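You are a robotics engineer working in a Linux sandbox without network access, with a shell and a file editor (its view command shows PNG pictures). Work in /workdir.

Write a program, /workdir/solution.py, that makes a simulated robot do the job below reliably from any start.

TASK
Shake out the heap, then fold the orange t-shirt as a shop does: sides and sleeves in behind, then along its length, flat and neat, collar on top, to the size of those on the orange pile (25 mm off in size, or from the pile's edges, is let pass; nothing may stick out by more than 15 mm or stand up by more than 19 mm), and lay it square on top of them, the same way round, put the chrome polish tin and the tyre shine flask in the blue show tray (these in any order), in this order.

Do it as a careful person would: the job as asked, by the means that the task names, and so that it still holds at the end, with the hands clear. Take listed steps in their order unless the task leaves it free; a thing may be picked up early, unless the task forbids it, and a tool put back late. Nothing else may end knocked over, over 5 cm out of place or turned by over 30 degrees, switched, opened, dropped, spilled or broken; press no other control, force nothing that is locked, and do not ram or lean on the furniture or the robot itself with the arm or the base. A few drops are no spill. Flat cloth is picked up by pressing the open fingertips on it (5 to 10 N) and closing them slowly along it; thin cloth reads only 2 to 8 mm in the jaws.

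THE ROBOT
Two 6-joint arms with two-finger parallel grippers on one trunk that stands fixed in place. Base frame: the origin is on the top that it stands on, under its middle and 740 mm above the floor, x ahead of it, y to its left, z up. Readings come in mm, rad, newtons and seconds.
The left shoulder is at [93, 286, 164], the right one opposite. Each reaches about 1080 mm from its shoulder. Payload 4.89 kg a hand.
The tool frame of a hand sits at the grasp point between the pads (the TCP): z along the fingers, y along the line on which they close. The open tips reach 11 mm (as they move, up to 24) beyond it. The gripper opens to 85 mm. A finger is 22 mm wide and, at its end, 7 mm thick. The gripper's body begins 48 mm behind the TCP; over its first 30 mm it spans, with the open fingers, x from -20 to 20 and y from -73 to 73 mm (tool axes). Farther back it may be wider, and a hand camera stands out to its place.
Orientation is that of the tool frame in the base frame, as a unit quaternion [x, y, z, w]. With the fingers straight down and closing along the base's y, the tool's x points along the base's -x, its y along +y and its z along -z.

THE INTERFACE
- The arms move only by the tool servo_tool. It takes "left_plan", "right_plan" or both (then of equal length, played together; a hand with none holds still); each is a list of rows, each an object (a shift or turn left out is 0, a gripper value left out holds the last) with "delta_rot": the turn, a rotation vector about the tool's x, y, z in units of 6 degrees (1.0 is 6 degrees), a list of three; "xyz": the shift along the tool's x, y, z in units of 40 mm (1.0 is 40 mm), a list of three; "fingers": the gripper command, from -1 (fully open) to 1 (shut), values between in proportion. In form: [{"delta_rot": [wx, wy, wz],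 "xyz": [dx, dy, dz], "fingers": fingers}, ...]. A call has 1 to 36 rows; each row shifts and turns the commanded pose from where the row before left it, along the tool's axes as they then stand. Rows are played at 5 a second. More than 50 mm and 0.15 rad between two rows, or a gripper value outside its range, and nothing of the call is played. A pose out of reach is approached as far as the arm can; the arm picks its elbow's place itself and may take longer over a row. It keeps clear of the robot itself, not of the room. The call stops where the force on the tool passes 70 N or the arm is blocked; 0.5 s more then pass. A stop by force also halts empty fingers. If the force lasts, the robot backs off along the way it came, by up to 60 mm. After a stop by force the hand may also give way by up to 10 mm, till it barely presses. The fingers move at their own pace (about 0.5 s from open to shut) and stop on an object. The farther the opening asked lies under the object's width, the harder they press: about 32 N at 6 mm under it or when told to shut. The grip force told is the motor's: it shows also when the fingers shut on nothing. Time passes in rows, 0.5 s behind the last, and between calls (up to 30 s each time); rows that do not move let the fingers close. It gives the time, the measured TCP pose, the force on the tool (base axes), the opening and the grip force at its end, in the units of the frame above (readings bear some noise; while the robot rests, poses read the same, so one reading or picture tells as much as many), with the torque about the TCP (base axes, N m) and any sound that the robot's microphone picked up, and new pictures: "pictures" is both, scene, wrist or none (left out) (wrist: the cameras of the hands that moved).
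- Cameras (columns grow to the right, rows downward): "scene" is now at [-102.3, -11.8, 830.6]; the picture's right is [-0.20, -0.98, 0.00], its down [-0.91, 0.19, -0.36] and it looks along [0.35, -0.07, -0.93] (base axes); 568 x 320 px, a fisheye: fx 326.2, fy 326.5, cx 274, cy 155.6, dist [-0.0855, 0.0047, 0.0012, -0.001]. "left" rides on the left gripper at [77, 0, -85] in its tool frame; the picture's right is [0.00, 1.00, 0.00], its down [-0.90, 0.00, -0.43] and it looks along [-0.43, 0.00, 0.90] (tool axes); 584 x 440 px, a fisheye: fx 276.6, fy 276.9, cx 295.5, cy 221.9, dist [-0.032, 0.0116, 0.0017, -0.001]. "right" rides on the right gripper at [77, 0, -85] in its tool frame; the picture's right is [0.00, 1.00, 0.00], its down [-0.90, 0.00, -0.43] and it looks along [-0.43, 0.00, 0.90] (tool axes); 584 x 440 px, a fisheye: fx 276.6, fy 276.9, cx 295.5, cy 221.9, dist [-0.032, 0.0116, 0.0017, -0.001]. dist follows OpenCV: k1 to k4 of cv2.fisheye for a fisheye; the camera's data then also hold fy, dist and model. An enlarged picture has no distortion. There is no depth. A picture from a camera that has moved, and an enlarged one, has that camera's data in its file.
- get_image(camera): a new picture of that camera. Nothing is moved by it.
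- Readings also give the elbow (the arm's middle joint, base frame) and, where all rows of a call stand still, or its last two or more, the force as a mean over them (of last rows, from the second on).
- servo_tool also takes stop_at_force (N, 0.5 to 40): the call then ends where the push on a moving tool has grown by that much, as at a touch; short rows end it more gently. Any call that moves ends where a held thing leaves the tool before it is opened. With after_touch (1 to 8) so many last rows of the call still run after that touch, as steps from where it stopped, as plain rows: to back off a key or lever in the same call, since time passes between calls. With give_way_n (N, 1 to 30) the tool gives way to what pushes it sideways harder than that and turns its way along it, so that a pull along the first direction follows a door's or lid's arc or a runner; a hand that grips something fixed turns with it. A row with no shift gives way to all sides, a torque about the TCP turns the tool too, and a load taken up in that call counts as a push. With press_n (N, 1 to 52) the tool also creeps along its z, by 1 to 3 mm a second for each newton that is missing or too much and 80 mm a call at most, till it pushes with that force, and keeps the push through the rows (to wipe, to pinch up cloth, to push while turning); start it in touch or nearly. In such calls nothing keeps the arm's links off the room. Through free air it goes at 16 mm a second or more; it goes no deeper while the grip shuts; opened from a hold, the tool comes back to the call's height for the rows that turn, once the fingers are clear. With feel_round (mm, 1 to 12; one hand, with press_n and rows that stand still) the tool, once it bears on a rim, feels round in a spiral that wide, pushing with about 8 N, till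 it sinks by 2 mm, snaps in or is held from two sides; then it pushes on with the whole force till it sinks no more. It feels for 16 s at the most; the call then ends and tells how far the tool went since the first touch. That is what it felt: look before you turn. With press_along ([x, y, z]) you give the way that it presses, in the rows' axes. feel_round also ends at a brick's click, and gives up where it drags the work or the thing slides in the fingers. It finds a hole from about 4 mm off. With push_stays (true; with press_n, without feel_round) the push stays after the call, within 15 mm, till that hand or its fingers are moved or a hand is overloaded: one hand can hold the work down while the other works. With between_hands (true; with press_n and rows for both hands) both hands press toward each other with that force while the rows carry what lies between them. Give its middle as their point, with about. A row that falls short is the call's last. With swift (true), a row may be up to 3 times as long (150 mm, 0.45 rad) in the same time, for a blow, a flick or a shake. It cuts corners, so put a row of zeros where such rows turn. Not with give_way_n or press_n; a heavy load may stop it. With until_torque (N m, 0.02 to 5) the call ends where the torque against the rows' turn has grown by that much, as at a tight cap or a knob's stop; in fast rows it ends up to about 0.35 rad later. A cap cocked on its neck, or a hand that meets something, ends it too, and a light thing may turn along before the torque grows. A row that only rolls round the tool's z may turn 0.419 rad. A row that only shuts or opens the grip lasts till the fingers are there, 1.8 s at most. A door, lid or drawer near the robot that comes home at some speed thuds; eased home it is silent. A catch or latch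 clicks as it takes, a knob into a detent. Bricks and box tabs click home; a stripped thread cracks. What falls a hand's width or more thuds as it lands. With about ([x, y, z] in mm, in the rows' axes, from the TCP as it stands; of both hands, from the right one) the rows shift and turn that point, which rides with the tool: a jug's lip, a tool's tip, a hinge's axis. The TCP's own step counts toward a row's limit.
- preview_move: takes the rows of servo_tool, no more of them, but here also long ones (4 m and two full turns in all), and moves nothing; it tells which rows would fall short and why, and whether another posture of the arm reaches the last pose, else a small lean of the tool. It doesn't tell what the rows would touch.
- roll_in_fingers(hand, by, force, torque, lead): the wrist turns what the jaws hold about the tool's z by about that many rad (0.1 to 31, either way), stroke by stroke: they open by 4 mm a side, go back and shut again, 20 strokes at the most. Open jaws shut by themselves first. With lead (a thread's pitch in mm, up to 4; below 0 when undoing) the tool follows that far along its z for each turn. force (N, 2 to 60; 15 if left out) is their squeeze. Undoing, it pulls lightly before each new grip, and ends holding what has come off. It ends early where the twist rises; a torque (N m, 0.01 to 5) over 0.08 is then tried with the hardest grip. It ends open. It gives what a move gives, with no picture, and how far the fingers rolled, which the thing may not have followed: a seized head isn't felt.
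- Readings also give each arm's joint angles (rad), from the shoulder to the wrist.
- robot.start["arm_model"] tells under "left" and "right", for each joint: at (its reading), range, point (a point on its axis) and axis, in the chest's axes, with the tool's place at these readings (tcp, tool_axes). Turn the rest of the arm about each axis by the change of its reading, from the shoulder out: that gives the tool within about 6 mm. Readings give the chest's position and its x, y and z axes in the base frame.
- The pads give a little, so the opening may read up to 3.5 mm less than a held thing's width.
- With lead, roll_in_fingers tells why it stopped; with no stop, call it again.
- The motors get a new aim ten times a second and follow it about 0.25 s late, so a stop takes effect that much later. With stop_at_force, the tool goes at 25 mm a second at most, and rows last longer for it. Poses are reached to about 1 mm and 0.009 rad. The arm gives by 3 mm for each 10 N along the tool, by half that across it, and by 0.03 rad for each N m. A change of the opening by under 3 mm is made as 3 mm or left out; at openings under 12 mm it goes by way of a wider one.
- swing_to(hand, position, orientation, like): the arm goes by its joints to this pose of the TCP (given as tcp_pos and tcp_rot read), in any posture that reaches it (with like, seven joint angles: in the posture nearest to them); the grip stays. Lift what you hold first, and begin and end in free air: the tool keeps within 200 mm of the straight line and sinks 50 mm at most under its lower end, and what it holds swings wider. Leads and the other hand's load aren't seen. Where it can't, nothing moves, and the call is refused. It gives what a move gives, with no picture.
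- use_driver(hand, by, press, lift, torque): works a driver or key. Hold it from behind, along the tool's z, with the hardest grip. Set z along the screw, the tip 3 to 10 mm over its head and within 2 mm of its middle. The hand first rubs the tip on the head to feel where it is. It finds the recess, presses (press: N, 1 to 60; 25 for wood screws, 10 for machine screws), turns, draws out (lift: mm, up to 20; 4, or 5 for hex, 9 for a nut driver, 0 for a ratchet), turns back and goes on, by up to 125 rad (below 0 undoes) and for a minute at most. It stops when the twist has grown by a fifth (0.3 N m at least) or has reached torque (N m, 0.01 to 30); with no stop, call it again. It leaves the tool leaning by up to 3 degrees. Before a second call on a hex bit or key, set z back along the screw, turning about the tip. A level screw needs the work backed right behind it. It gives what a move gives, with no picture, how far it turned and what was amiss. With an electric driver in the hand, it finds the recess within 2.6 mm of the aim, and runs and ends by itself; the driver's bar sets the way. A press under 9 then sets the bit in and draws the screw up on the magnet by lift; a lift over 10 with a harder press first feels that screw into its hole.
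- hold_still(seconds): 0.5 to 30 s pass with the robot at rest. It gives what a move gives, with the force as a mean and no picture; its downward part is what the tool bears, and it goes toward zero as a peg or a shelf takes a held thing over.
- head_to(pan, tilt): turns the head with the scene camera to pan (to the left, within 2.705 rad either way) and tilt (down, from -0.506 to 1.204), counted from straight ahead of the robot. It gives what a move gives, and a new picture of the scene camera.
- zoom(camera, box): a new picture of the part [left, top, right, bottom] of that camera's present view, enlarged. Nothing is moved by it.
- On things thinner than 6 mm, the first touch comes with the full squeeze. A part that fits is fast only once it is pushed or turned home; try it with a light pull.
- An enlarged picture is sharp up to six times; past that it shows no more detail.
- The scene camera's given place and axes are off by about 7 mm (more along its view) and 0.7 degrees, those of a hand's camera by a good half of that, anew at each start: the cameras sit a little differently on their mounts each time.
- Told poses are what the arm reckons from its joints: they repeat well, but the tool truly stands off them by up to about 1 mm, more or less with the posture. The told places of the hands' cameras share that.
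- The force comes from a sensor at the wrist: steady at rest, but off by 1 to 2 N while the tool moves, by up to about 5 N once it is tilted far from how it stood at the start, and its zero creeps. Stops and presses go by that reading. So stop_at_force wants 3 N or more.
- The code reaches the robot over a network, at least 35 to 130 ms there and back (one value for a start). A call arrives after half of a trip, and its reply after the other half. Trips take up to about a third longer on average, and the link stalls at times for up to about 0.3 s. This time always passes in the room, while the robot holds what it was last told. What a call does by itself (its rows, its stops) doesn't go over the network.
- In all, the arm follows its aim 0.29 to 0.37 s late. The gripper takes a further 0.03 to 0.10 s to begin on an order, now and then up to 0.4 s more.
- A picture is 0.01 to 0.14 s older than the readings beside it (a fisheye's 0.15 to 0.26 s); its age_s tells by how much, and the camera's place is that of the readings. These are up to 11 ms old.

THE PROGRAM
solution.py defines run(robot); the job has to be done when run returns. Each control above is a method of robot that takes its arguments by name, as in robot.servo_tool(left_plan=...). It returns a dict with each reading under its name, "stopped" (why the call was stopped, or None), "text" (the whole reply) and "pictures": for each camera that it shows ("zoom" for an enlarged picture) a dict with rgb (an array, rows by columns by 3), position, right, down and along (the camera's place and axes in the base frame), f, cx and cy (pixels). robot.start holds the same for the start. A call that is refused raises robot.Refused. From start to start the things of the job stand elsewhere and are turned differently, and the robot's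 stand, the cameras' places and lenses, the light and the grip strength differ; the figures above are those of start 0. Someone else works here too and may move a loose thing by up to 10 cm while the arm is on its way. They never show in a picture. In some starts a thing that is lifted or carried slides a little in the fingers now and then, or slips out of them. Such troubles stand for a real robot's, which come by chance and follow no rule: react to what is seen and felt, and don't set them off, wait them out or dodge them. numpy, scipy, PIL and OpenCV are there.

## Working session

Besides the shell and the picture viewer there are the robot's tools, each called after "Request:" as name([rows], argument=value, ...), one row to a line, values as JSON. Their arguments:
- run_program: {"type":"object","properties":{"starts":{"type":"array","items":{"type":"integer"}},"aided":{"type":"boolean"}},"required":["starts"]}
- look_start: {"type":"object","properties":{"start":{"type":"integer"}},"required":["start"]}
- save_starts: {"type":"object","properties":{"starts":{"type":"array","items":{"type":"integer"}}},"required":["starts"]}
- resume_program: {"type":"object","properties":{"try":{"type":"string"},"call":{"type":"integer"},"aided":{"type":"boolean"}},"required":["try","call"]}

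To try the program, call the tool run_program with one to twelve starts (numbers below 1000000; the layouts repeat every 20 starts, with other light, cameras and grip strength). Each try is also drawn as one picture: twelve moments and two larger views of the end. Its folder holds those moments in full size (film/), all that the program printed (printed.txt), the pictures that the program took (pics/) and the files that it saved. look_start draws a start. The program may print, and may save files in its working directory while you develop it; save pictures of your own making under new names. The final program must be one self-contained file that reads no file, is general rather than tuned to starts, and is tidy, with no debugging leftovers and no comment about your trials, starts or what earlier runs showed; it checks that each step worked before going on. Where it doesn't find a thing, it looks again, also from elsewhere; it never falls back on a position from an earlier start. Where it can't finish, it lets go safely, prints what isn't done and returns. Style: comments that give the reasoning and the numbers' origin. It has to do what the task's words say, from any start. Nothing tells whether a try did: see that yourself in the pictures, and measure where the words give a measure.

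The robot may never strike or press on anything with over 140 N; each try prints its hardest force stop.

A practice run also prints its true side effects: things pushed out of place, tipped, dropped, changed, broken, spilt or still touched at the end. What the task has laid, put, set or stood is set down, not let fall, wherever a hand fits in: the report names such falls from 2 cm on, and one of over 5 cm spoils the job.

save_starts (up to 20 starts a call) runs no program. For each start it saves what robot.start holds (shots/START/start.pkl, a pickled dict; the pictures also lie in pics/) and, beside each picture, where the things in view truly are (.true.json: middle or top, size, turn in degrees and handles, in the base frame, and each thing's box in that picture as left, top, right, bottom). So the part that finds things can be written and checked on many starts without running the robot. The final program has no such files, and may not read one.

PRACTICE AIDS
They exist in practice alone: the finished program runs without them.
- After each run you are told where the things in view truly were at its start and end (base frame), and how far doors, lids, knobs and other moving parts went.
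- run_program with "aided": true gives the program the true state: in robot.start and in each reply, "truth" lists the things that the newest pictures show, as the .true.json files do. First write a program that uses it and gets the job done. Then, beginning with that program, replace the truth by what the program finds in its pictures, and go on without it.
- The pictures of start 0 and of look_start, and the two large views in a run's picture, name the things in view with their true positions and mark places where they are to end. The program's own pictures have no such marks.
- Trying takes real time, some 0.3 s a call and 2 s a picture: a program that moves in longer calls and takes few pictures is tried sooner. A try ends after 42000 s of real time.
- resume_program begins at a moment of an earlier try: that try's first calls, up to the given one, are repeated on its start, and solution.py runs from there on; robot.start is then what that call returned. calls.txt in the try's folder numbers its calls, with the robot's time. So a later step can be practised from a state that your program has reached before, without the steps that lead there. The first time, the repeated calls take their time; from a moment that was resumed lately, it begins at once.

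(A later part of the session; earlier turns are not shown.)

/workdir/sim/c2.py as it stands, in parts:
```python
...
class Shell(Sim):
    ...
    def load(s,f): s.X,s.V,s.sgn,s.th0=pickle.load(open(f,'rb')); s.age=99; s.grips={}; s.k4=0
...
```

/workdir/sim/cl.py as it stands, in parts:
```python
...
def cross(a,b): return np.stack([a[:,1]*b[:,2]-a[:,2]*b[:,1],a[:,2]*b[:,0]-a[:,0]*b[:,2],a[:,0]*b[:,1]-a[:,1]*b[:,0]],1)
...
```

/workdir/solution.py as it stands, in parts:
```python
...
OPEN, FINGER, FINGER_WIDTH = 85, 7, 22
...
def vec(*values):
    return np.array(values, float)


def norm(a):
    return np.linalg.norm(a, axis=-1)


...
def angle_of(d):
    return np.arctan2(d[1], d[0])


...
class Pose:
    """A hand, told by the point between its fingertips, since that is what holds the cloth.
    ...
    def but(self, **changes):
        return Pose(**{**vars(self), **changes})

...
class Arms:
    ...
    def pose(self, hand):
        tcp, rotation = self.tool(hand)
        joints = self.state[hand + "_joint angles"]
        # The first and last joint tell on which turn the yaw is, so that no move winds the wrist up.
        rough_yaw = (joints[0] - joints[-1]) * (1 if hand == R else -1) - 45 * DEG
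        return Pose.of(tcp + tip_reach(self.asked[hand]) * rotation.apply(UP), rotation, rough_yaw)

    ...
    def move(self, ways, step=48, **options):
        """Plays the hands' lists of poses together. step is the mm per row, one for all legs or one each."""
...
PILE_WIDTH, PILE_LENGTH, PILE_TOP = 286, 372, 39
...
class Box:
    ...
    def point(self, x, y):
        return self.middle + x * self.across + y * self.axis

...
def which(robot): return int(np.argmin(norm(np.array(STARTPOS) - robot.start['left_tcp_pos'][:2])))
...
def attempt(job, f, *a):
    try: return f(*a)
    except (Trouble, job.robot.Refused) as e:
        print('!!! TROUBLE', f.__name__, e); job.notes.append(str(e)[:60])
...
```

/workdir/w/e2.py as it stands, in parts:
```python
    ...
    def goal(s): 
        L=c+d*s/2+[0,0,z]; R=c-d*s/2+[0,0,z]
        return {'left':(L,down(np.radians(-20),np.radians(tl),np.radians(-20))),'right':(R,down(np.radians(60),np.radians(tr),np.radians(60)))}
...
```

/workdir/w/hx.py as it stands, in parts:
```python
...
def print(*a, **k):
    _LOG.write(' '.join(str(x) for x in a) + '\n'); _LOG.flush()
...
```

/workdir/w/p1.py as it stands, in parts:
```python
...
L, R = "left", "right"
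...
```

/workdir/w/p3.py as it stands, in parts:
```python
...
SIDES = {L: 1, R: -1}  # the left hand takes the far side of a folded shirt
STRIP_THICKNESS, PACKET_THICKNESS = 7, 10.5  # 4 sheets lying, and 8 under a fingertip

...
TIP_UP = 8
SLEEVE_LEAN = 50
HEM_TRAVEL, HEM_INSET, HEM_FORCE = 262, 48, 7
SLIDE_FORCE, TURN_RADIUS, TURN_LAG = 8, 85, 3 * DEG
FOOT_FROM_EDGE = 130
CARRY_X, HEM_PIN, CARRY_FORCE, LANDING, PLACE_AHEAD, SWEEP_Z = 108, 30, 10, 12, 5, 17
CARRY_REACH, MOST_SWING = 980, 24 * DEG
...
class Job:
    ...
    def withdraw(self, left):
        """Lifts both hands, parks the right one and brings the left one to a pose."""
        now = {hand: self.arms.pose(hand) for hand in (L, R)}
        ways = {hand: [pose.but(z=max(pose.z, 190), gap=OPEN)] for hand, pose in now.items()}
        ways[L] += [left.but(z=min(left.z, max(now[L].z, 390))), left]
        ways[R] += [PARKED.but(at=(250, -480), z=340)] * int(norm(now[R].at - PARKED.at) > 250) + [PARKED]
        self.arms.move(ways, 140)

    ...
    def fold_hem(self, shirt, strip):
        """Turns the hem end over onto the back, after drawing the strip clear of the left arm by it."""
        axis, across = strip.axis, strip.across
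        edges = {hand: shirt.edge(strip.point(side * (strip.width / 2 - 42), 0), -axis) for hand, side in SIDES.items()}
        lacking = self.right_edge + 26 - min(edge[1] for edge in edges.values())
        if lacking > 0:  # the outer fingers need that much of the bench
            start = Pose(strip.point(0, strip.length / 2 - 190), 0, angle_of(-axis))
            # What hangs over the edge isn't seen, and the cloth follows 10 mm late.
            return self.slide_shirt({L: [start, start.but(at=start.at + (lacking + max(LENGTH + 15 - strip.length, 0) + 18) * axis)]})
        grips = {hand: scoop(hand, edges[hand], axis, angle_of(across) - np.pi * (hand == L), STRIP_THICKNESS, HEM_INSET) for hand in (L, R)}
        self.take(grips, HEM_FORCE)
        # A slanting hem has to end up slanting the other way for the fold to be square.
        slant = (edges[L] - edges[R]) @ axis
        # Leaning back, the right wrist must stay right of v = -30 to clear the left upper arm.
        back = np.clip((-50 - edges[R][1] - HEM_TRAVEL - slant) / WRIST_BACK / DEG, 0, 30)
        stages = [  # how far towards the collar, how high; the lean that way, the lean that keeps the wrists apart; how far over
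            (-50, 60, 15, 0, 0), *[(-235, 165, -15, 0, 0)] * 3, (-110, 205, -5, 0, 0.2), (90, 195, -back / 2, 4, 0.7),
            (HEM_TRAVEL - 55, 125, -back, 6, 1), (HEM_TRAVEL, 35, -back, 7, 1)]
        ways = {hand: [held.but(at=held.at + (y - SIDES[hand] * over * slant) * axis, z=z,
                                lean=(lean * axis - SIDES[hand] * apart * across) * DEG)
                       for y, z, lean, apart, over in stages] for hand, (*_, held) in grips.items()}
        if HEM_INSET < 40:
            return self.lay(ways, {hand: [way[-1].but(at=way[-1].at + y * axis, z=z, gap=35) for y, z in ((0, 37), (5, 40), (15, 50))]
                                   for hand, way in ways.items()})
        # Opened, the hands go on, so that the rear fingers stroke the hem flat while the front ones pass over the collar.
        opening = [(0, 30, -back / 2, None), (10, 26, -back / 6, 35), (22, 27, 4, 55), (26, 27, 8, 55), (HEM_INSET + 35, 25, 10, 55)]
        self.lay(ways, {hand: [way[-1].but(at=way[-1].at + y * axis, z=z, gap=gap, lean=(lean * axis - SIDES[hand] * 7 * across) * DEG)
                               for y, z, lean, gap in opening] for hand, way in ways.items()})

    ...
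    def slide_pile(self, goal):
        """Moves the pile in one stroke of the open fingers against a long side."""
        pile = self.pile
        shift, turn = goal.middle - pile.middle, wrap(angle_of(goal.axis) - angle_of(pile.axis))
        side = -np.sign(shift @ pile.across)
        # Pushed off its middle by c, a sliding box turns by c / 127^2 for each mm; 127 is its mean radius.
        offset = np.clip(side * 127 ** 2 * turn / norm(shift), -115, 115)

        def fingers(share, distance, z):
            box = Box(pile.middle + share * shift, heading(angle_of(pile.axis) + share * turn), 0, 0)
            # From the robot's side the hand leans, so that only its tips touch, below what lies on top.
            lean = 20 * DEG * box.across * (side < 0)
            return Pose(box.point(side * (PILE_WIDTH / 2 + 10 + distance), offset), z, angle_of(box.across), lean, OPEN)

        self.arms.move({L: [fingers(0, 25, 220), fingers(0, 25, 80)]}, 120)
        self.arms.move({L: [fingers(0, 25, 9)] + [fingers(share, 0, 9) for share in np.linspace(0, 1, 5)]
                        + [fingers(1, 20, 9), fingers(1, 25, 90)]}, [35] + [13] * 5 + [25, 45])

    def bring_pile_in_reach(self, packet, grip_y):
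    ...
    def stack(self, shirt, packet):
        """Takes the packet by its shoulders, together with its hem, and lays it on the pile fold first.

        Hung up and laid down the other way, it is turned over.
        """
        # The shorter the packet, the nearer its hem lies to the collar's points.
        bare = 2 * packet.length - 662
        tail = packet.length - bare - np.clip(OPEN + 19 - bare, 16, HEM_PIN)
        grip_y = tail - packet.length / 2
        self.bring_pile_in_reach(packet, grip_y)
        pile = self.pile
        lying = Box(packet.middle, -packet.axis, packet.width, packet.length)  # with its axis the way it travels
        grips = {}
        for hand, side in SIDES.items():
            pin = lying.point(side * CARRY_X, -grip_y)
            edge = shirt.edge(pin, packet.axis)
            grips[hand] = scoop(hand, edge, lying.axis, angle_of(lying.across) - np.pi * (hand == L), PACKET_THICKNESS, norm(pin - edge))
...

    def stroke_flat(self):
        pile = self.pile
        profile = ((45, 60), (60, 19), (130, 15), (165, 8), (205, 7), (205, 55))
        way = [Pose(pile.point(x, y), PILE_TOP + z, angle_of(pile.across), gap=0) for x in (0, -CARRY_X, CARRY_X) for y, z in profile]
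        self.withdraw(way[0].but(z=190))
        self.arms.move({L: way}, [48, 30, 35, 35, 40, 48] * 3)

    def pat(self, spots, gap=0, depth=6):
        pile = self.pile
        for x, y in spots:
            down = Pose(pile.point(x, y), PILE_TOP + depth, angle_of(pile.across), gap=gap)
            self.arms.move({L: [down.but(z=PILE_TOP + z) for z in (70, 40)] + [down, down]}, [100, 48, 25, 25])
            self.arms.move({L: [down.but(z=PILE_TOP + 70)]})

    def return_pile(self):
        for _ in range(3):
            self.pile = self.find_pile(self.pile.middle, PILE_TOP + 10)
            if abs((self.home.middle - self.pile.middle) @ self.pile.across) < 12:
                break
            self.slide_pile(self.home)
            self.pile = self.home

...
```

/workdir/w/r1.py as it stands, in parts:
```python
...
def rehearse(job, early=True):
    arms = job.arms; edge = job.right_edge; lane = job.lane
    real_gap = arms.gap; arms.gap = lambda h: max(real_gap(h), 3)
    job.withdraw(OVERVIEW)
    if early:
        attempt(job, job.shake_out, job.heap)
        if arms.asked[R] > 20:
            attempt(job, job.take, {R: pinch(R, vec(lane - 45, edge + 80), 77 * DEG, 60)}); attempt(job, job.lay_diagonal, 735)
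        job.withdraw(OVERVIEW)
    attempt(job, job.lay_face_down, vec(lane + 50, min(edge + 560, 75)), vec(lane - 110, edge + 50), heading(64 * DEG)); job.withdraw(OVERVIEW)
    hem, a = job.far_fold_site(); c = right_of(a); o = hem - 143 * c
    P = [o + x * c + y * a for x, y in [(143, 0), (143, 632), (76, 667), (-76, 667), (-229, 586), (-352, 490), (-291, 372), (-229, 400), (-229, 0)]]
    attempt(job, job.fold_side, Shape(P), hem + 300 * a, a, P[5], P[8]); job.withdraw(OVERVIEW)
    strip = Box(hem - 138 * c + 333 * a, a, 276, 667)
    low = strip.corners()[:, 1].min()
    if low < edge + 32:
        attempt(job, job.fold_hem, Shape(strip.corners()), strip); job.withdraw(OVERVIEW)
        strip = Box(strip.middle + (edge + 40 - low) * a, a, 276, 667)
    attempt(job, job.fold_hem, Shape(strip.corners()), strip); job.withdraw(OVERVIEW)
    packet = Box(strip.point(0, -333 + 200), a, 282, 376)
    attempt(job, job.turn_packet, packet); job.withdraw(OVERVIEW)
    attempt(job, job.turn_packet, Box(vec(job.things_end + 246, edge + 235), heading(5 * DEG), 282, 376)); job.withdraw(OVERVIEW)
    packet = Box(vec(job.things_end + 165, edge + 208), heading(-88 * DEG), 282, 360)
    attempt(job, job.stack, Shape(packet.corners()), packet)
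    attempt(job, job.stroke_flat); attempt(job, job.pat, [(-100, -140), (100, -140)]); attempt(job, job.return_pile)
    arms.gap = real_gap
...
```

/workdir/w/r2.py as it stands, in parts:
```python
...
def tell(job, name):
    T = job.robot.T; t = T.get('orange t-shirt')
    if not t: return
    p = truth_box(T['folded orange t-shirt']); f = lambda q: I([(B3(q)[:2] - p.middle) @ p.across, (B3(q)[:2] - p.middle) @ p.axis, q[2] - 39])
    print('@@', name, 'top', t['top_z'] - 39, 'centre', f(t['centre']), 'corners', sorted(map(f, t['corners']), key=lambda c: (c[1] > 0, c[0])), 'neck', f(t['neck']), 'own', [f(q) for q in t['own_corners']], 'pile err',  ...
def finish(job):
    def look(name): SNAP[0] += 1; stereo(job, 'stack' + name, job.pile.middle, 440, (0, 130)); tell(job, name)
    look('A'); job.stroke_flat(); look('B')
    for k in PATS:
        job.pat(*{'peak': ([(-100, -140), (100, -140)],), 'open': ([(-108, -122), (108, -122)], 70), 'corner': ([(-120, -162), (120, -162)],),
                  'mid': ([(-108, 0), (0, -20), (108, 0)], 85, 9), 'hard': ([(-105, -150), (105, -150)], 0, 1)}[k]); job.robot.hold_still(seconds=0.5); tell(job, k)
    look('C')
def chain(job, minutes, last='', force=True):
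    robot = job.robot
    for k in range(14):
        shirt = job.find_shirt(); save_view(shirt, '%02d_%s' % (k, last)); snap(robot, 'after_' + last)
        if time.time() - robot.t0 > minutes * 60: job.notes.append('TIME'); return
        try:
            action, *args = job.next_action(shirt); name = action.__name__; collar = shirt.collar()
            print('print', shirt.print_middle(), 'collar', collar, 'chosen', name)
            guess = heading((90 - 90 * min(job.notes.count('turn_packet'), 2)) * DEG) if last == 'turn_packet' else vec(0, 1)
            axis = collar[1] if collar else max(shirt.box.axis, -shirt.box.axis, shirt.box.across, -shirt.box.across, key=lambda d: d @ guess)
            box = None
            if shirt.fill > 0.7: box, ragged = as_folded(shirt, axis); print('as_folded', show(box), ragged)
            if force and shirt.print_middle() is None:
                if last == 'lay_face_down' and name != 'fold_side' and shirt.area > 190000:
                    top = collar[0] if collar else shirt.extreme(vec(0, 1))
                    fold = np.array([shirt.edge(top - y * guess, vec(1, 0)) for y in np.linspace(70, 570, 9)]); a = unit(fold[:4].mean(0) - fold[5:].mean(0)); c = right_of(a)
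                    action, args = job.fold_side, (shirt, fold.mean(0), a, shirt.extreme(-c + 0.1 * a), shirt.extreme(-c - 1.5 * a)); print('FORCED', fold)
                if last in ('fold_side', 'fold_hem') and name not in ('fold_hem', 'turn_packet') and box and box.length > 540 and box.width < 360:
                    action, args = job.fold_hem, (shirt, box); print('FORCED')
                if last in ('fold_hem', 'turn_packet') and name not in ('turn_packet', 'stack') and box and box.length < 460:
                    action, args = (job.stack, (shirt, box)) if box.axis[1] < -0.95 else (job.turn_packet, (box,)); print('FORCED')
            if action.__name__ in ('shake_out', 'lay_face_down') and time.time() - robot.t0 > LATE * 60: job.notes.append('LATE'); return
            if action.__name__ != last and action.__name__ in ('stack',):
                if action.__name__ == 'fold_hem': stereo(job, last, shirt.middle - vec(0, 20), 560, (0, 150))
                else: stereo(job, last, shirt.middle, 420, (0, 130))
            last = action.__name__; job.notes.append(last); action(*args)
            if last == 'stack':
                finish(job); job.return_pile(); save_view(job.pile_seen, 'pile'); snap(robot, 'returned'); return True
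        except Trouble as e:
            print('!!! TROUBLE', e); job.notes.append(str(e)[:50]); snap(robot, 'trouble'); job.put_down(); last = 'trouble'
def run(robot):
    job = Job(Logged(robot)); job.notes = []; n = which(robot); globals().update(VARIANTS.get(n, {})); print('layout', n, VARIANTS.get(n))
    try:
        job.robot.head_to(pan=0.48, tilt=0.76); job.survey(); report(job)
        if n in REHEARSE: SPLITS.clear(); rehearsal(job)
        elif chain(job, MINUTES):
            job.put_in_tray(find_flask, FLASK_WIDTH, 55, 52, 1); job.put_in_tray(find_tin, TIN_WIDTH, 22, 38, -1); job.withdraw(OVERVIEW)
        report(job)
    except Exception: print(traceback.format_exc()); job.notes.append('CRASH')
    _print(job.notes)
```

View /workdir/w/t.png

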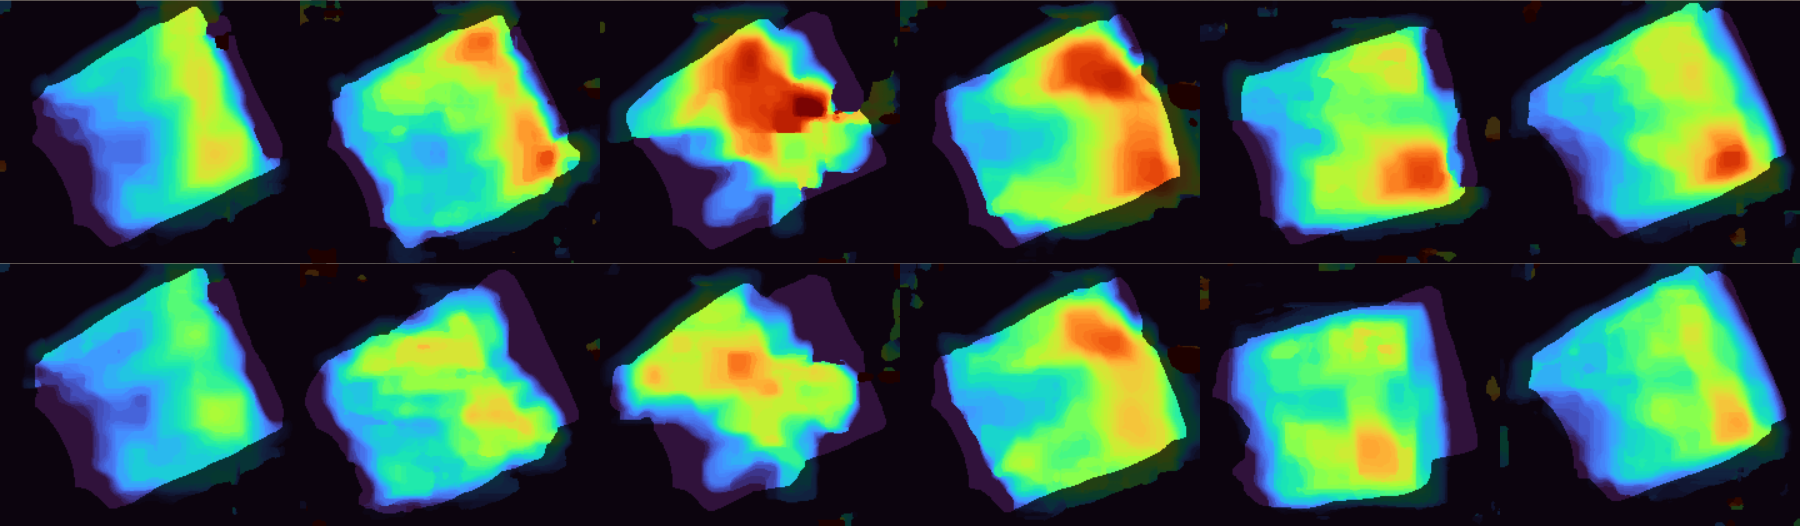

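```bash
cd /workdir; cat > w/mom.py <<'E'
import pickle,glob,sys,re,numpy as np
from scipy.spatial.transform import Rotation as Rot
B=Rot.from_rotvec([0,0,-np.pi/4])
def tr(g): return np.sqrt(57**2-(g/2-5.5)**2)-32.7
for d in sorted(glob.glob('/workdir/runs/'+sys.argv[1])):
    t=open(d+'/log.txt').read(); log={n:o for n,_,_,o in pickle.load(open(d+'/log.pkl','rb'))}
    for name in sys.argv[2:]:
        part=t.split('== '+name)[-1]
        calls=[int(m.group(1)) for m in re.finditer(r'^\s*(\d+) servo_tool',part,re.M)]
        k=next(i for i,n in enumerate(calls) if log[n]['left_grip_width']<20 and log[n]['right_grip_width']<20)
        free,touch,shut=[log[calls[k+j]] for j in(-2,-1,0)]; s=d.split('/')[-1]+' '+name
        for h in('left','right'):
            s+=' | '+h[0]
            for o in(touch,shut):
                F=np.array(o[h+'_contact_force'])-free[h+'_contact_force']; M=B.apply(np.array(o[h+'_moment'])-free[h+'_moment']); R=B*Rot.from_quat(o[h+'_tcp_rot']); g=min(o[h+'_grip_width'],85); F=B.apply(F)
                tips=R.apply([0,0,tr(g)]); M=M*1000-np.cross(tips,F); y=R.apply([0,1,0]); y*=np.sign(y[1]); z=(o[h+'_tcp_pos'][2]+tips[2])
                s+=' [g%4.1f F%4.1f Fv%4.1f at %4d zin %.1f zout %.1f]'%(g,F[2],F[1],M[0]/max(F[2],.5),z+y[2]*(g/2+0),z-y[2]*(g/2+7))
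        print(s)
E
python3 w/mom.py '01[45]_*' stack; python3 w/mom.py '015_*' fold_hem
```

```text
014_start0 stack | l [g85.0 F 3.5 Fv 1.1 at  -36 zin 9.4 zout 1.4] [g 9.5 F11.3 Fv 2.2 at   -4 zin 9.6 zout 2.0] | r [g85.0 F 3.0 Fv 0.3 at   -8 zin 9.9 zout 1.9] [g10.4 F11.6 Fv 2.8 at   -3 zin 10.5 zout 2.5]
014_start1 stack | l [g85.0 F 4.2 Fv 0.7 at  -17 zin 10.3 zout 2.9] [g11.2 F 8.5 Fv 2.3 at  -17 zin 10.5 zout 2.1] | r [g85.0 F 3.7 Fv 0.1 at  -48 zin 10.5 zout 2.4] [g 9.1 F 7.7 Fv 0.7 at   19 zin 9.9 zout 2.4]
014_start18 stack | l [g85.0 F 4.5 Fv 0.6 at  -52 zin 10.8 zout 0.8] [g 8.8 F10.6 Fv 4.4 at  -33 zin 8.8 zout 1.5] | r [g85.0 F 6.2 Fv-0.1 at  -10 zin 11.5 zout 0.7] [g 7.6 F11.8 Fv 1.3 at    1 zin 8.5 zout 1.8]
014_start3 stack | l [g85.0 F 4.7 Fv 0.6 at  -43 zin 10.7 zout 0.3] [g 9.9 F11.6 Fv 3.0 at   -2 zin 8.5 zout 0.8] | r [g85.0 F 4.9 Fv 1.0 at  -39 zin 11.0 zout 0.2] [g 8.8 F15.6 Fv 2.0 at    0 zin 9.7 zout 2.5]
014_start7 stack | l [g85.0 F 3.9 Fv-0.3 at   -5 zin 10.9 zout 3.2] [g 9.7 F10.3 Fv 1.2 at    4 zin 11.0 zout 3.3] | r [g85.0 F 3.7 Fv-0.2 at   36 zin 10.9 zout 2.9] [g 8.7 F 8.5 Fv 1.6 at    5 zin 9.9 zout 2.7]
014_start9 stack | l [g85.0 F 6.5 Fv-0.6 at  -21 zin 10.6 zout 3.2] [g10.5 F10.7 Fv 0.1 at   -1 zin 11.4 zout 3.4] | r [g85.0 F 2.1 Fv 0.6 at  -34 zin 9.8 zout 2.3] [g 8.1 F 8.2 Fv 0.0 at    8 zin 9.3 zout 2.4]
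015_start22 stack | l [g60.8 F 2.4 Fv 0.5 at    5 zin 10.6 zout 0.0] [g 8.0 F 9.8 Fv 0.2 at   -7 zin 7.7 zout 1.0] | r [g50.9 F 5.9 Fv 0.0 at  -40 zin 10.0 zout -0.5] [g 4.5 F 5.9 Fv 0.4 at   14 zin 5.0 zout -0.3]
015_start24 stack | l [g62.4 F 3.4 Fv 0.4 at  -15 zin 10.3 zout -0.3] [g 8.3 F 8.0 Fv-1.7 at   13 zin 7.0 zout 0.1] | r [g56.7 F 5.3 Fv-0.1 at  -13 zin 10.4 zout -0.5] [g 7.3 F 5.8 Fv-0.9 at   32 zin 7.1 zout 0.6]
015_start25 stack | l [g49.1 F 2.0 Fv 0.1 at    6 zin 9.9 zout -0.3] [g 6.5 F 9.7 Fv-1.3 at   15 zin 7.0 zout 0.8] | r [g43.9 F 4.9 Fv-0.1 at  -19 zin 10.3 zout 0.0] [g 1.6 F 5.1 Fv-1.6 at   -5 zin 4.1 zout 0.2]
015_start28 stack | l [g77.5 F 2.4 Fv 0.2 at   17 zin 10.6 zout -0.1] [g 7.6 F 8.9 Fv 0.5 at   -5 zin 8.1 zout 1.5] | r [g65.7 F 1.6 Fv-0.8 at  103 zin 10.3 zout -0.2] [g 4.2 F 6.0 Fv-0.1 at    3 zin 4.8 zout -0.3]
015_start31 stack | l [g77.5 F 3.4 Fv-0.4 at   26 zin 10.2 zout -0.3] [g 8.9 F11.3 Fv-1.0 at    8 zin 8.5 zout 1.2] | r [g68.3 F 3.1 Fv 1.1 at  -39 zin 10.4 zout -0.2] [g 5.7 F 6.3 Fv-1.0 at    2 zin 5.6 zout -0.1]
015_start32 stack | l [g71.6 F 3.7 Fv 0.5 at   14 zin 10.5 zout -0.1] [g10.5 F12.5 Fv 1.4 at   18 zin 9.6 zout 1.5] | r [g60.1 F 5.3 Fv-0.4 at  -31 zin 10.7 zout 0.0] [g 6.3 F 7.2 Fv-0.9 at   -5 zin 6.0 zout -0.2]
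015_start22 fold_hem | l [g70.4 F 2.5 Fv-0.2 at   59 zin 6.8 zout 0.2] [g 7.0 F 5.3 Fv-0.3 at  -35 zin 6.1 zout -0.3] | r [g70.4 F 3.0 Fv 0.7 at  -33 zin 7.0 zout -0.2] [g 8.0 F 3.8 Fv-0.2 at    8 zin 6.0 zout -0.7]
015_start24 fold_hem | l [g70.5 F 2.4 Fv 0.1 at   -8 zin 7.0 zout 0.0] [g 6.5 F 4.0 Fv-3.0 at   24 zin 5.3 zout -0.7] | r [g69.9 F 1.9 Fv 0.8 at -101 zin 6.7 zout -0.0] [g 3.9 F 2.6 Fv 1.1 at   28 zin 4.5 zout -0.5]
015_start25 fold_hem | l [g70.4 F 1.8 Fv 0.6 at   28 zin 6.8 zout -0.4] [g 7.9 F 4.0 Fv-0.7 at   22 zin 5.4 zout -1.3] | r [g70.7 F 4.0 Fv 0.6 at  -55 zin 7.4 zout 0.4] [g 6.5 F 6.8 Fv-2.0 at  -26 zin 5.7 zout -0.4]
015_start28 fold_hem | l [g70.7 F 4.1 Fv 1.2 at  -23 zin 6.7 zout -0.2] [g 5.3 F 5.3 Fv-0.9 at  -17 zin 5.0 zout -0.5] | r [g70.3 F 2.1 Fv 0.5 at  -48 zin 6.3 zout -0.6] [g 7.2 F 4.1 Fv 1.0 at  -40 zin 5.1 zout -1.3]
015_start31 fold_hem | l [g70.5 F 3.7 Fv 1.3 at  -28 zin 6.9 zout -0.1] [g 3.2 F 4.5 Fv 0.9 at  -20 zin 4.5 zout -0.1] | r [g70.5 F 2.9 Fv 1.1 at  -70 zin 6.5 zout -0.1] [g 7.3 F 4.7 Fv-2.5 at  -24 zin 5.6 zout -1.0]
015_start32 fold_hem | l [g70.3 F 3.4 Fv 0.3 at    7 zin 6.9 zout -0.2] [g 6.7 F 2.4 Fv-1.8 at   49 zin 5.2 zout -0.9] | r [g69.9 F 3.2 Fv 1.1 at  -64 zin 7.3 zout 0.6] [g 7.1 F 4.7 Fv-1.3 at  -46 zin 5.9 zout -0.5]
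```

```bash
cd /workdir; ls runs/015_start24 runs/015_start24/film; ls runs/015_start24/pics | tail -5; python3 - <<'E'
import pickle
log=pickle.load(open('runs/015_start24/log.pkl','rb'))
for n,name,_,o in log:
    if n in(143,144,146):
        print(n,o['text'][:700]); print([ (t['name'],t.get('centre'),t.get('yaw'),t.get('tilt'),t.get('size')) for t in o.get('truth') or []])
E
```

```text
runs/015_start24:
calls.txt
film
film.png
g_04_left.png
g_04_right.png
g_07_left.png
g_07_right.png
log.pkl
log.txt
pics
printed.txt
s_01_after_.png
s_02_after_shake_out.png
s_03_after_lay_face_down.png
s_04_after_fold_side.png
s_05_after_fold_hem.png
s_06_after_turn_packet.png
s_07_after_turn_packet.png
s_11_trouble.png
solution.py
st_07_turn_packet.pkl
st_08_stackA.pkl
st_09_stackB.pkl
st_10_stackC.pkl
v_00_.png
v_01_shake_out.png
v_02_lay_face_down.png
v_03_fold_side.png
v_04_fold_hem.png
v_05_turn_packet.png
v_06_turn_packet.png

runs/015_start24/film:
00_0s.png
01_12s.png
02_37s.png
03_53s.png
04_74s.png
05_93s.png
06_116s.png
07_141s.png
08_166s.png
09_185s.png
10_223s.png
11_257s.png
178_zoom.png
181_zoom.json
181_zoom.png
184_zoom.json
184_zoom.png
143 time_s: 242.4
left_tcp_pos: [449.9, 324.3, 89.8]
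left_tcp_rot: [-0.576, 0.798, 0.102, 0.143]
left_contact_force: [0.5, 0.3, 0.2]
left_moment: [-0.04, 0.05, 0.03]
left_grip_width: 85.3
left_gripper_force: 0.0
left_joint angles: [0.112, 0.016, 0.0, 2.351, 2.445, 1.916, 1.347]
left_elbow: [66.0, 412.0, 589.1]
right_tcp_pos: [382.1, -296.7, 400.7]
right_tcp_rot: [-0.707, 0.708, -0.002, 0.0]
right_contact_force: [-0.3, -0.3, -0.1]
right_moment: [0.03, -0.06, 0.01]
right_grip_width: 85.3
right_gripper_force: 0.0
right_joint angles: [-0.031, -0.398, 0.0, 1.745, 1.349, 1.574, -1.602]
right_elbow: [-104.1, -408.1, 555.9]
left joints allow a turn about the tool's z of: [4.363, -1.571]
chest position: 
[('orange t-shirt', [540.0, 488.0, 54.0], None, None, None), ('chrome polish tin', [372.0, -215.0, 28.0], 3.0, 0, [52.0, 52.0, 36.0]), ('meet tray', None, 29.0, None, [124.0, 164.0]), ('tyre shine flask', [367.0, -125.0, 62.0], 3.0, 0, [44.0, 30.0, 103.0]), ('folded orange t-shirt', [556.0, 486.0, 29.0], 72.0, 0, [286.0, 372.0, 20.0]), ('folded orange t-shirt', [563.0, 490.0, 10.0], 70.0, 0, [286.0, 372.0, 20.0]), ('blue show tray', [223.0, 66.0, 15.0], 29.0, 0, [130.0, 170.0, 30.0]), ('polish board', [369.0, -170.0, 5.0], 3.0, 0, [100.0, 170.0, 10.0])]
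144 time_s: 247.7
left_tcp_pos: [516.9, 529.8, 20.0]
left_tcp_rot: [-0.429, 0.886, 0.08, 0.155]
left_contact_force: [0.5, -0.2, -0.3]
left_moment: [0.01, 0.02, 0.02]
left_grip_width: 85.3
left_gripper_force: 0.2
left_joint angles: [-0.44, 0.295, 0.0, 2.403, 3.012, 1.733, 0.435]
left_elbow: [175.1, 466.1, 571.0]
right_tcp_pos: [382.1, -296.6, 400.7]
right_tcp_rot: [-0.707, 0.708, -0.002, 0.0]
right_contact_force: [-0.6, -0.5, -0.2]
right_moment: [0.06, -0.08, 0.0]
right_grip_width: 85.3
right_gripper_force: 0.0
right_joint angles: [-0.031, -0.398, 0.0, 1.745, 1.349, 1.574, -1.6]
right_elbow: [-104.1, -408.1, 555.9]
left joints allow a turn about the tool's z of: [3.491, -2.618]
chest position: [-
[('orange t-shirt', [639.0, 629.0, 54.0], None, None, None), ('chrome polish tin', [372.0, -215.0, 28.0], 3.0, 0, [52.0, 52.0, 36.0]), ('meet tray', None, 29.0, None, [124.0, 164.0]), ('tyre shine flask', [367.0, -125.0, 62.0], 3.0, 0, [44.0, 30.0, 103.0]), ('folded orange t-shirt', [653.0, 621.0, 29.0], 53.0, 0, [286.0, 372.0, 20.0]), ('folded orange t-shirt', [656.0, 619.0, 10.0], 52.0, 0, [286.0, 372.0, 20.0]), ('polish board', [369.0, -170.0, 5.0], 3.0, 0, [100.0, 170.0, 10.0])]
146 time_s: 248.9
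left_tcp_pos: [515.6, 527.1, 29.1]
left_tcp_rot: [-0.429, 0.887, 0.08, 0.155]
left_contact_force: [0.8, 0.3, -0.8]
left_moment: [-0.01, 0.08, 0.0]
left_grip_width: 50.4
left_gripper_force: 0.0
left_joint angles: [-0.435, 0.264, 0.0, 2.403, 2.981, 1.733, 0.44]
left_elbow: [163.0, 460.1, 573.9]
right_tcp_pos: [381.8, -296.8, 410.7]
right_tcp_rot: [-0.707, 0.708, -0.002, 0.0]
right_contact_force: [-0.3, -0.4, -0.4]
right_moment: [0.06, -0.04, -0.02]
right_grip_width: 49.9
right_gripper_force: 0.0
right_joint angles: [-0.031, -0.393, 0.0, 1.716, 1.325, 1.574, -1.602]
right_elbow: [-102.1, -407.9, 557.1]
left joints allow a turn about the tool's z of: [3.491, -2.618]
right joints al
[('orange t-shirt', [642.0, 630.0, 54.0], None, None, None), ('chrome polish tin', [372.0, -215.0, 28.0], 3.0, 0, [52.0, 52.0, 36.0]), ('meet tray', None, 29.0, None, [124.0, 164.0]), ('tyre shine flask', [367.0, -125.0, 62.0], 3.0, 0, [44.0, 30.0, 103.0]), ('folded orange t-shirt', [656.0, 623.0, 29.0], 53.0, 0, [286.0, 372.0, 20.0]), ('folded orange t-shirt', [659.0, 620.0, 10.0], 52.0, 0, [286.0, 372.0, 20.0]), ('polish board', [369.0, -170.0, 5.0], 3.0, 0, [100.0, 170.0, 10.0])]
```

View /workdir/runs/015_start24/film.png

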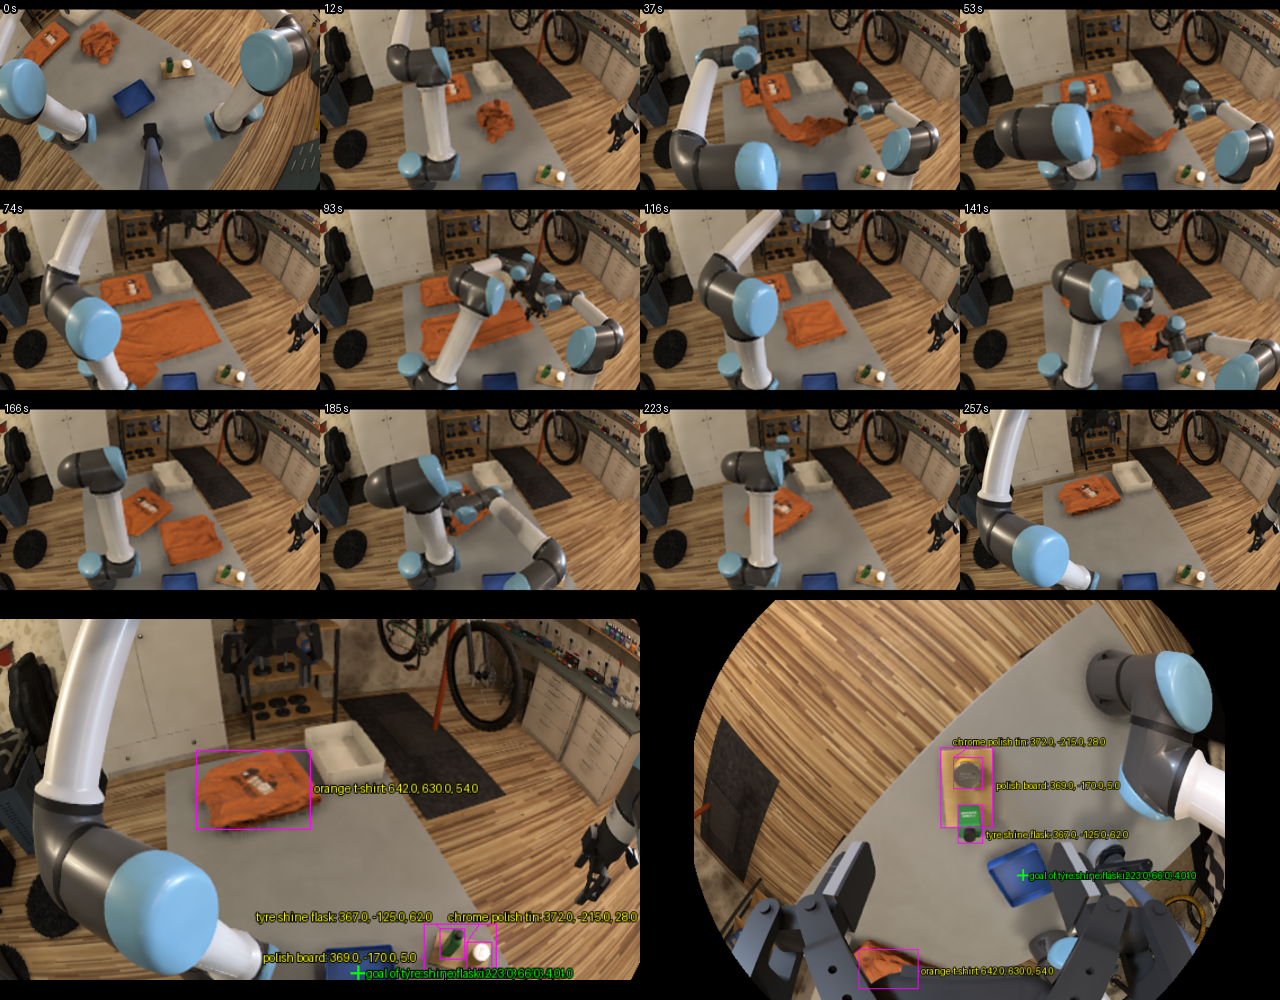

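Request:
save_starts(starts=[33,34,35,39,26,37,40,41,42,43,47,48])

```text
shots/33: start.pkl, pics/000_scene.true.json, pics/000_right.true.json, pics/000_left.true.json
shots/34: start.pkl, pics/000_scene.true.json, pics/000_right.true.json, pics/000_left.true.json
shots/35: start.pkl, pics/000_scene.true.json, pics/000_right.true.json, pics/000_left.true.json
shots/39: start.pkl, pics/000_scene.true.json, pics/000_right.true.json, pics/000_left.true.json
shots/26: start.pkl, pics/000_scene.true.json, pics/000_right.true.json, pics/000_left.true.json
shots/37: start.pkl, pics/000_scene.true.json, pics/000_right.true.json, pics/000_left.true.json
shots/40: start.pkl, pics/000_scene.true.json, pics/000_right.true.json, pics/000_left.true.json
shots/41: start.pkl, pics/000_scene.true.json, pics/000_right.true.json, pics/000_left.true.json
shots/42: start.pkl, pics/000_scene.true.json, pics/000_right.true.json, pics/000_left.true.json
shots/43: start.pkl, pics/000_scene.true.json, pics/000_right.true.json, pics/000_left.true.json
shots/47: start.pkl, pics/000_scene.true.json, pics/000_right.true.json, pics/000_left.true.json
shots/48: start.pkl, pics/000_scene.true.json, pics/000_right.true.json, pics/000_left.true.json
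```

```bash
cd /workdir; python3 - <<'E'
import re
s=open('w/p3.py').read()
def rep(a,b):
    global s
    assert s.count(a)==1,(s.count(a),a); s=s.replace(a,b)
rep("STRIP_THICKNESS, PACKET_THICKNESS = 7, 10.5","STRIP_THICKNESS, PACKET_THICKNESS = 5.5, 8.7")
rep("= 262, 48, 7","= 242, 48, 7")
rep("= 108, 30, 10, 12, 5, 17","= 108, 85, 10, -15, 5, 17")
rep("""        tail = packet.length - bare - np.clip(OPEN + 19 - bare, 16, HEM_PIN)
""","""        tail = packet.length - max(np.clip(bare + 28, HEM_PIN, OPEN + 19), bare + 16)
""")
a=s.index("        if HEM_INSET < 40:"); b=s.index("        # Opened, the hands go on, so that the rear fingers stroke the hem")
s=s[:a]+s[b:]
a=s.index("    def stroke_flat"); b=s.index("    def return_pile")
s=s[:a]+'''    def pat(self, spots, gap=OPEN, depth=6):
        pile = self.pile
        way = []
        for x, y in spots:
            down = Pose(pile.point(x, y), PILE_TOP + depth, angle_of(pile.across), gap=gap)
            up = down.but(z=PILE_TOP + 68)
            if not way:
                self.withdraw(up.but(z=190))
            self.arms.move({L: way + [up, up, down.but(z=PILE_TOP + 28), down]}, [48] * len(way) + [100, 100, 48, 25])
            way = [up, up]
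        self.arms.move({L: way})

'''+s[b:]
rep("""        self.arms.move({L: [fingers(0, 25, 9)] + [fingers(share, 0, 9) for share in np.linspace(0, 1, 5)]
                        + [fingers(1, 20, 9), fingers(1, 25, 90)]}, [35] + [13] * 5 + [25, 45])
""","""        try:
            self.arms.move({L: [fingers(0, 25, 9)] + [fingers(share, 0, 9) for share in np.linspace(0, 1, 5)]}, [35] + [13] * 5)
        except Trouble as trouble:
            print("The pile is looked for again, since", trouble)
        now = self.arms.pose(L)
        self.arms.move({L: [now.but(at=now.at + 25 * side * goal.across, z=z) for z in (now.z, 90)]}, [25, 45])
""")
open('w/p3.py','w').write(s)
s=open('w/r2.py').read()
a=s.index("    look('A'); job.stroke"); b=s.index("def chain(")
s=s[:a]+'''    look('A')
    for name, rounds in zip('BC', PATS):
        for k in rounds:
            job.pat(*{'c1': ([(-105, -112), (105, -112)],), 'c2': ([(-100, -70), (100, -70)],), 'm': ([(0, -100), (0, 10)],), 's': ([(-105, 55), (105, 55)],),
                      'i': ([(-62, -85), (62, -85)],), 'e': ([(-124, -90), (124, -90)],), 'hard': ([(-100, -95), (100, -95)], 60, -1)}[k]); tell(job, k)
        look(name)
'''+s[b:]
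rep("n = which(robot);","n = min(KEYS, key=lambda k: norm(vec(*KEYS[k]) - robot.start['left_tcp_pos']));")
open('w/r2.py','w').write(s)
s=open('w/r1.py').read()
rep("attempt(job, job.stroke_flat); ","")
open('w/r1.py','w').write(s)
E
cat > w/mk.py <<'E'
# mk.py vN starts... : builds the trial solution
import sys,pickle
keys={int(n):[float(x) for x in pickle.load(open(f'/workdir/shots/{n}/start.pkl','rb'))['left_tcp_pos']] for n in sys.argv[2:]}
open('/workdir/solution.py','w').write(''.join(open(f'/workdir/w/{n}.py').read() for n in('p1','p2','p3','hx','r1','r2',sys.argv[1]))+f'KEYS = {keys}\n'); print(keys)
E
cat > w/v16.py <<'E'
REHEARSE = []; MINUTES = 85; LATE = 45; PATS = [['c1', 'c2', 'm'], ['s', 'i', 'e', 'hard']]
VARIANTS = {33: dict(LANDING=0), 34: dict(LANDING=-30), 35: dict(PATS=[['hard', 'm', 's'], ['c1', 'c2', 'i', 'e']]), 39: dict(LANDING=-30, TIP_UP=16, PATS=[['c2', 'c1', 'e'], ['hard', 'm', 's', 'i']]),
            26: dict(LANDING=0, TIP_UP=16, HEM_PIN=95, PATS=[['e', 'i', 'm'], ['hard', 'c1', 'c2', 's']]), 37: dict(HEM_PIN=95, TIP_UP=0)}
E
python3 w/dry.py 1 0 3 17 18 7; grep -E 'START|IKFAIL|JUMP|CLOSE|TROUBLE|Error' /tmp/dry/log.txt | head -40; python3 w/mk.py v16 33 34 35 39 26 37; python3 -c "import solution"
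```

```text
START 1
START 0
START 3
   JUMP left 3 [ 0.3  0.1 -0.2 -0.1  0.   0.7]
   JUMP left 4 [ 0.3  0.1 -0.2 -0.1 -0.   0.7]
START 17
START 18
START 7
   CLOSE 74 upper w1 row 32 of 36
{33: [497.1, 260.8, 305.3], 34: [503.8, 246.4, 319.1], 35: [625.6, 371.7, 321.3], 39: [467.5, 310.2, 354.7], 26: [495.3, 262.2, 383.8], 37: [529.5, 187.3, 326.8]}
```

```bash
cd /workdir && ls runs | tail -20 && wc -l solution.py w/p1.py w/p2.py w/p3.py w/hx.py w/r1.py w/r2.py w/v16.py
```

```text
012_start6
012_start7
013_start1
013_start10
013_start16
013_start3
013_start7
013_start9
014_start0
014_start1
014_start18
014_start3
014_start7
014_start9
015_start22
015_start24
015_start25
015_start28
015_start31
015_start32
  1278 solution.py
   245 w/p1.py
   263 w/p2.py
   571 w/p3.py
    67 w/hx.py
    39 w/r1.py
    89 w/r2.py
     3 w/v16.py
  2555 total
```

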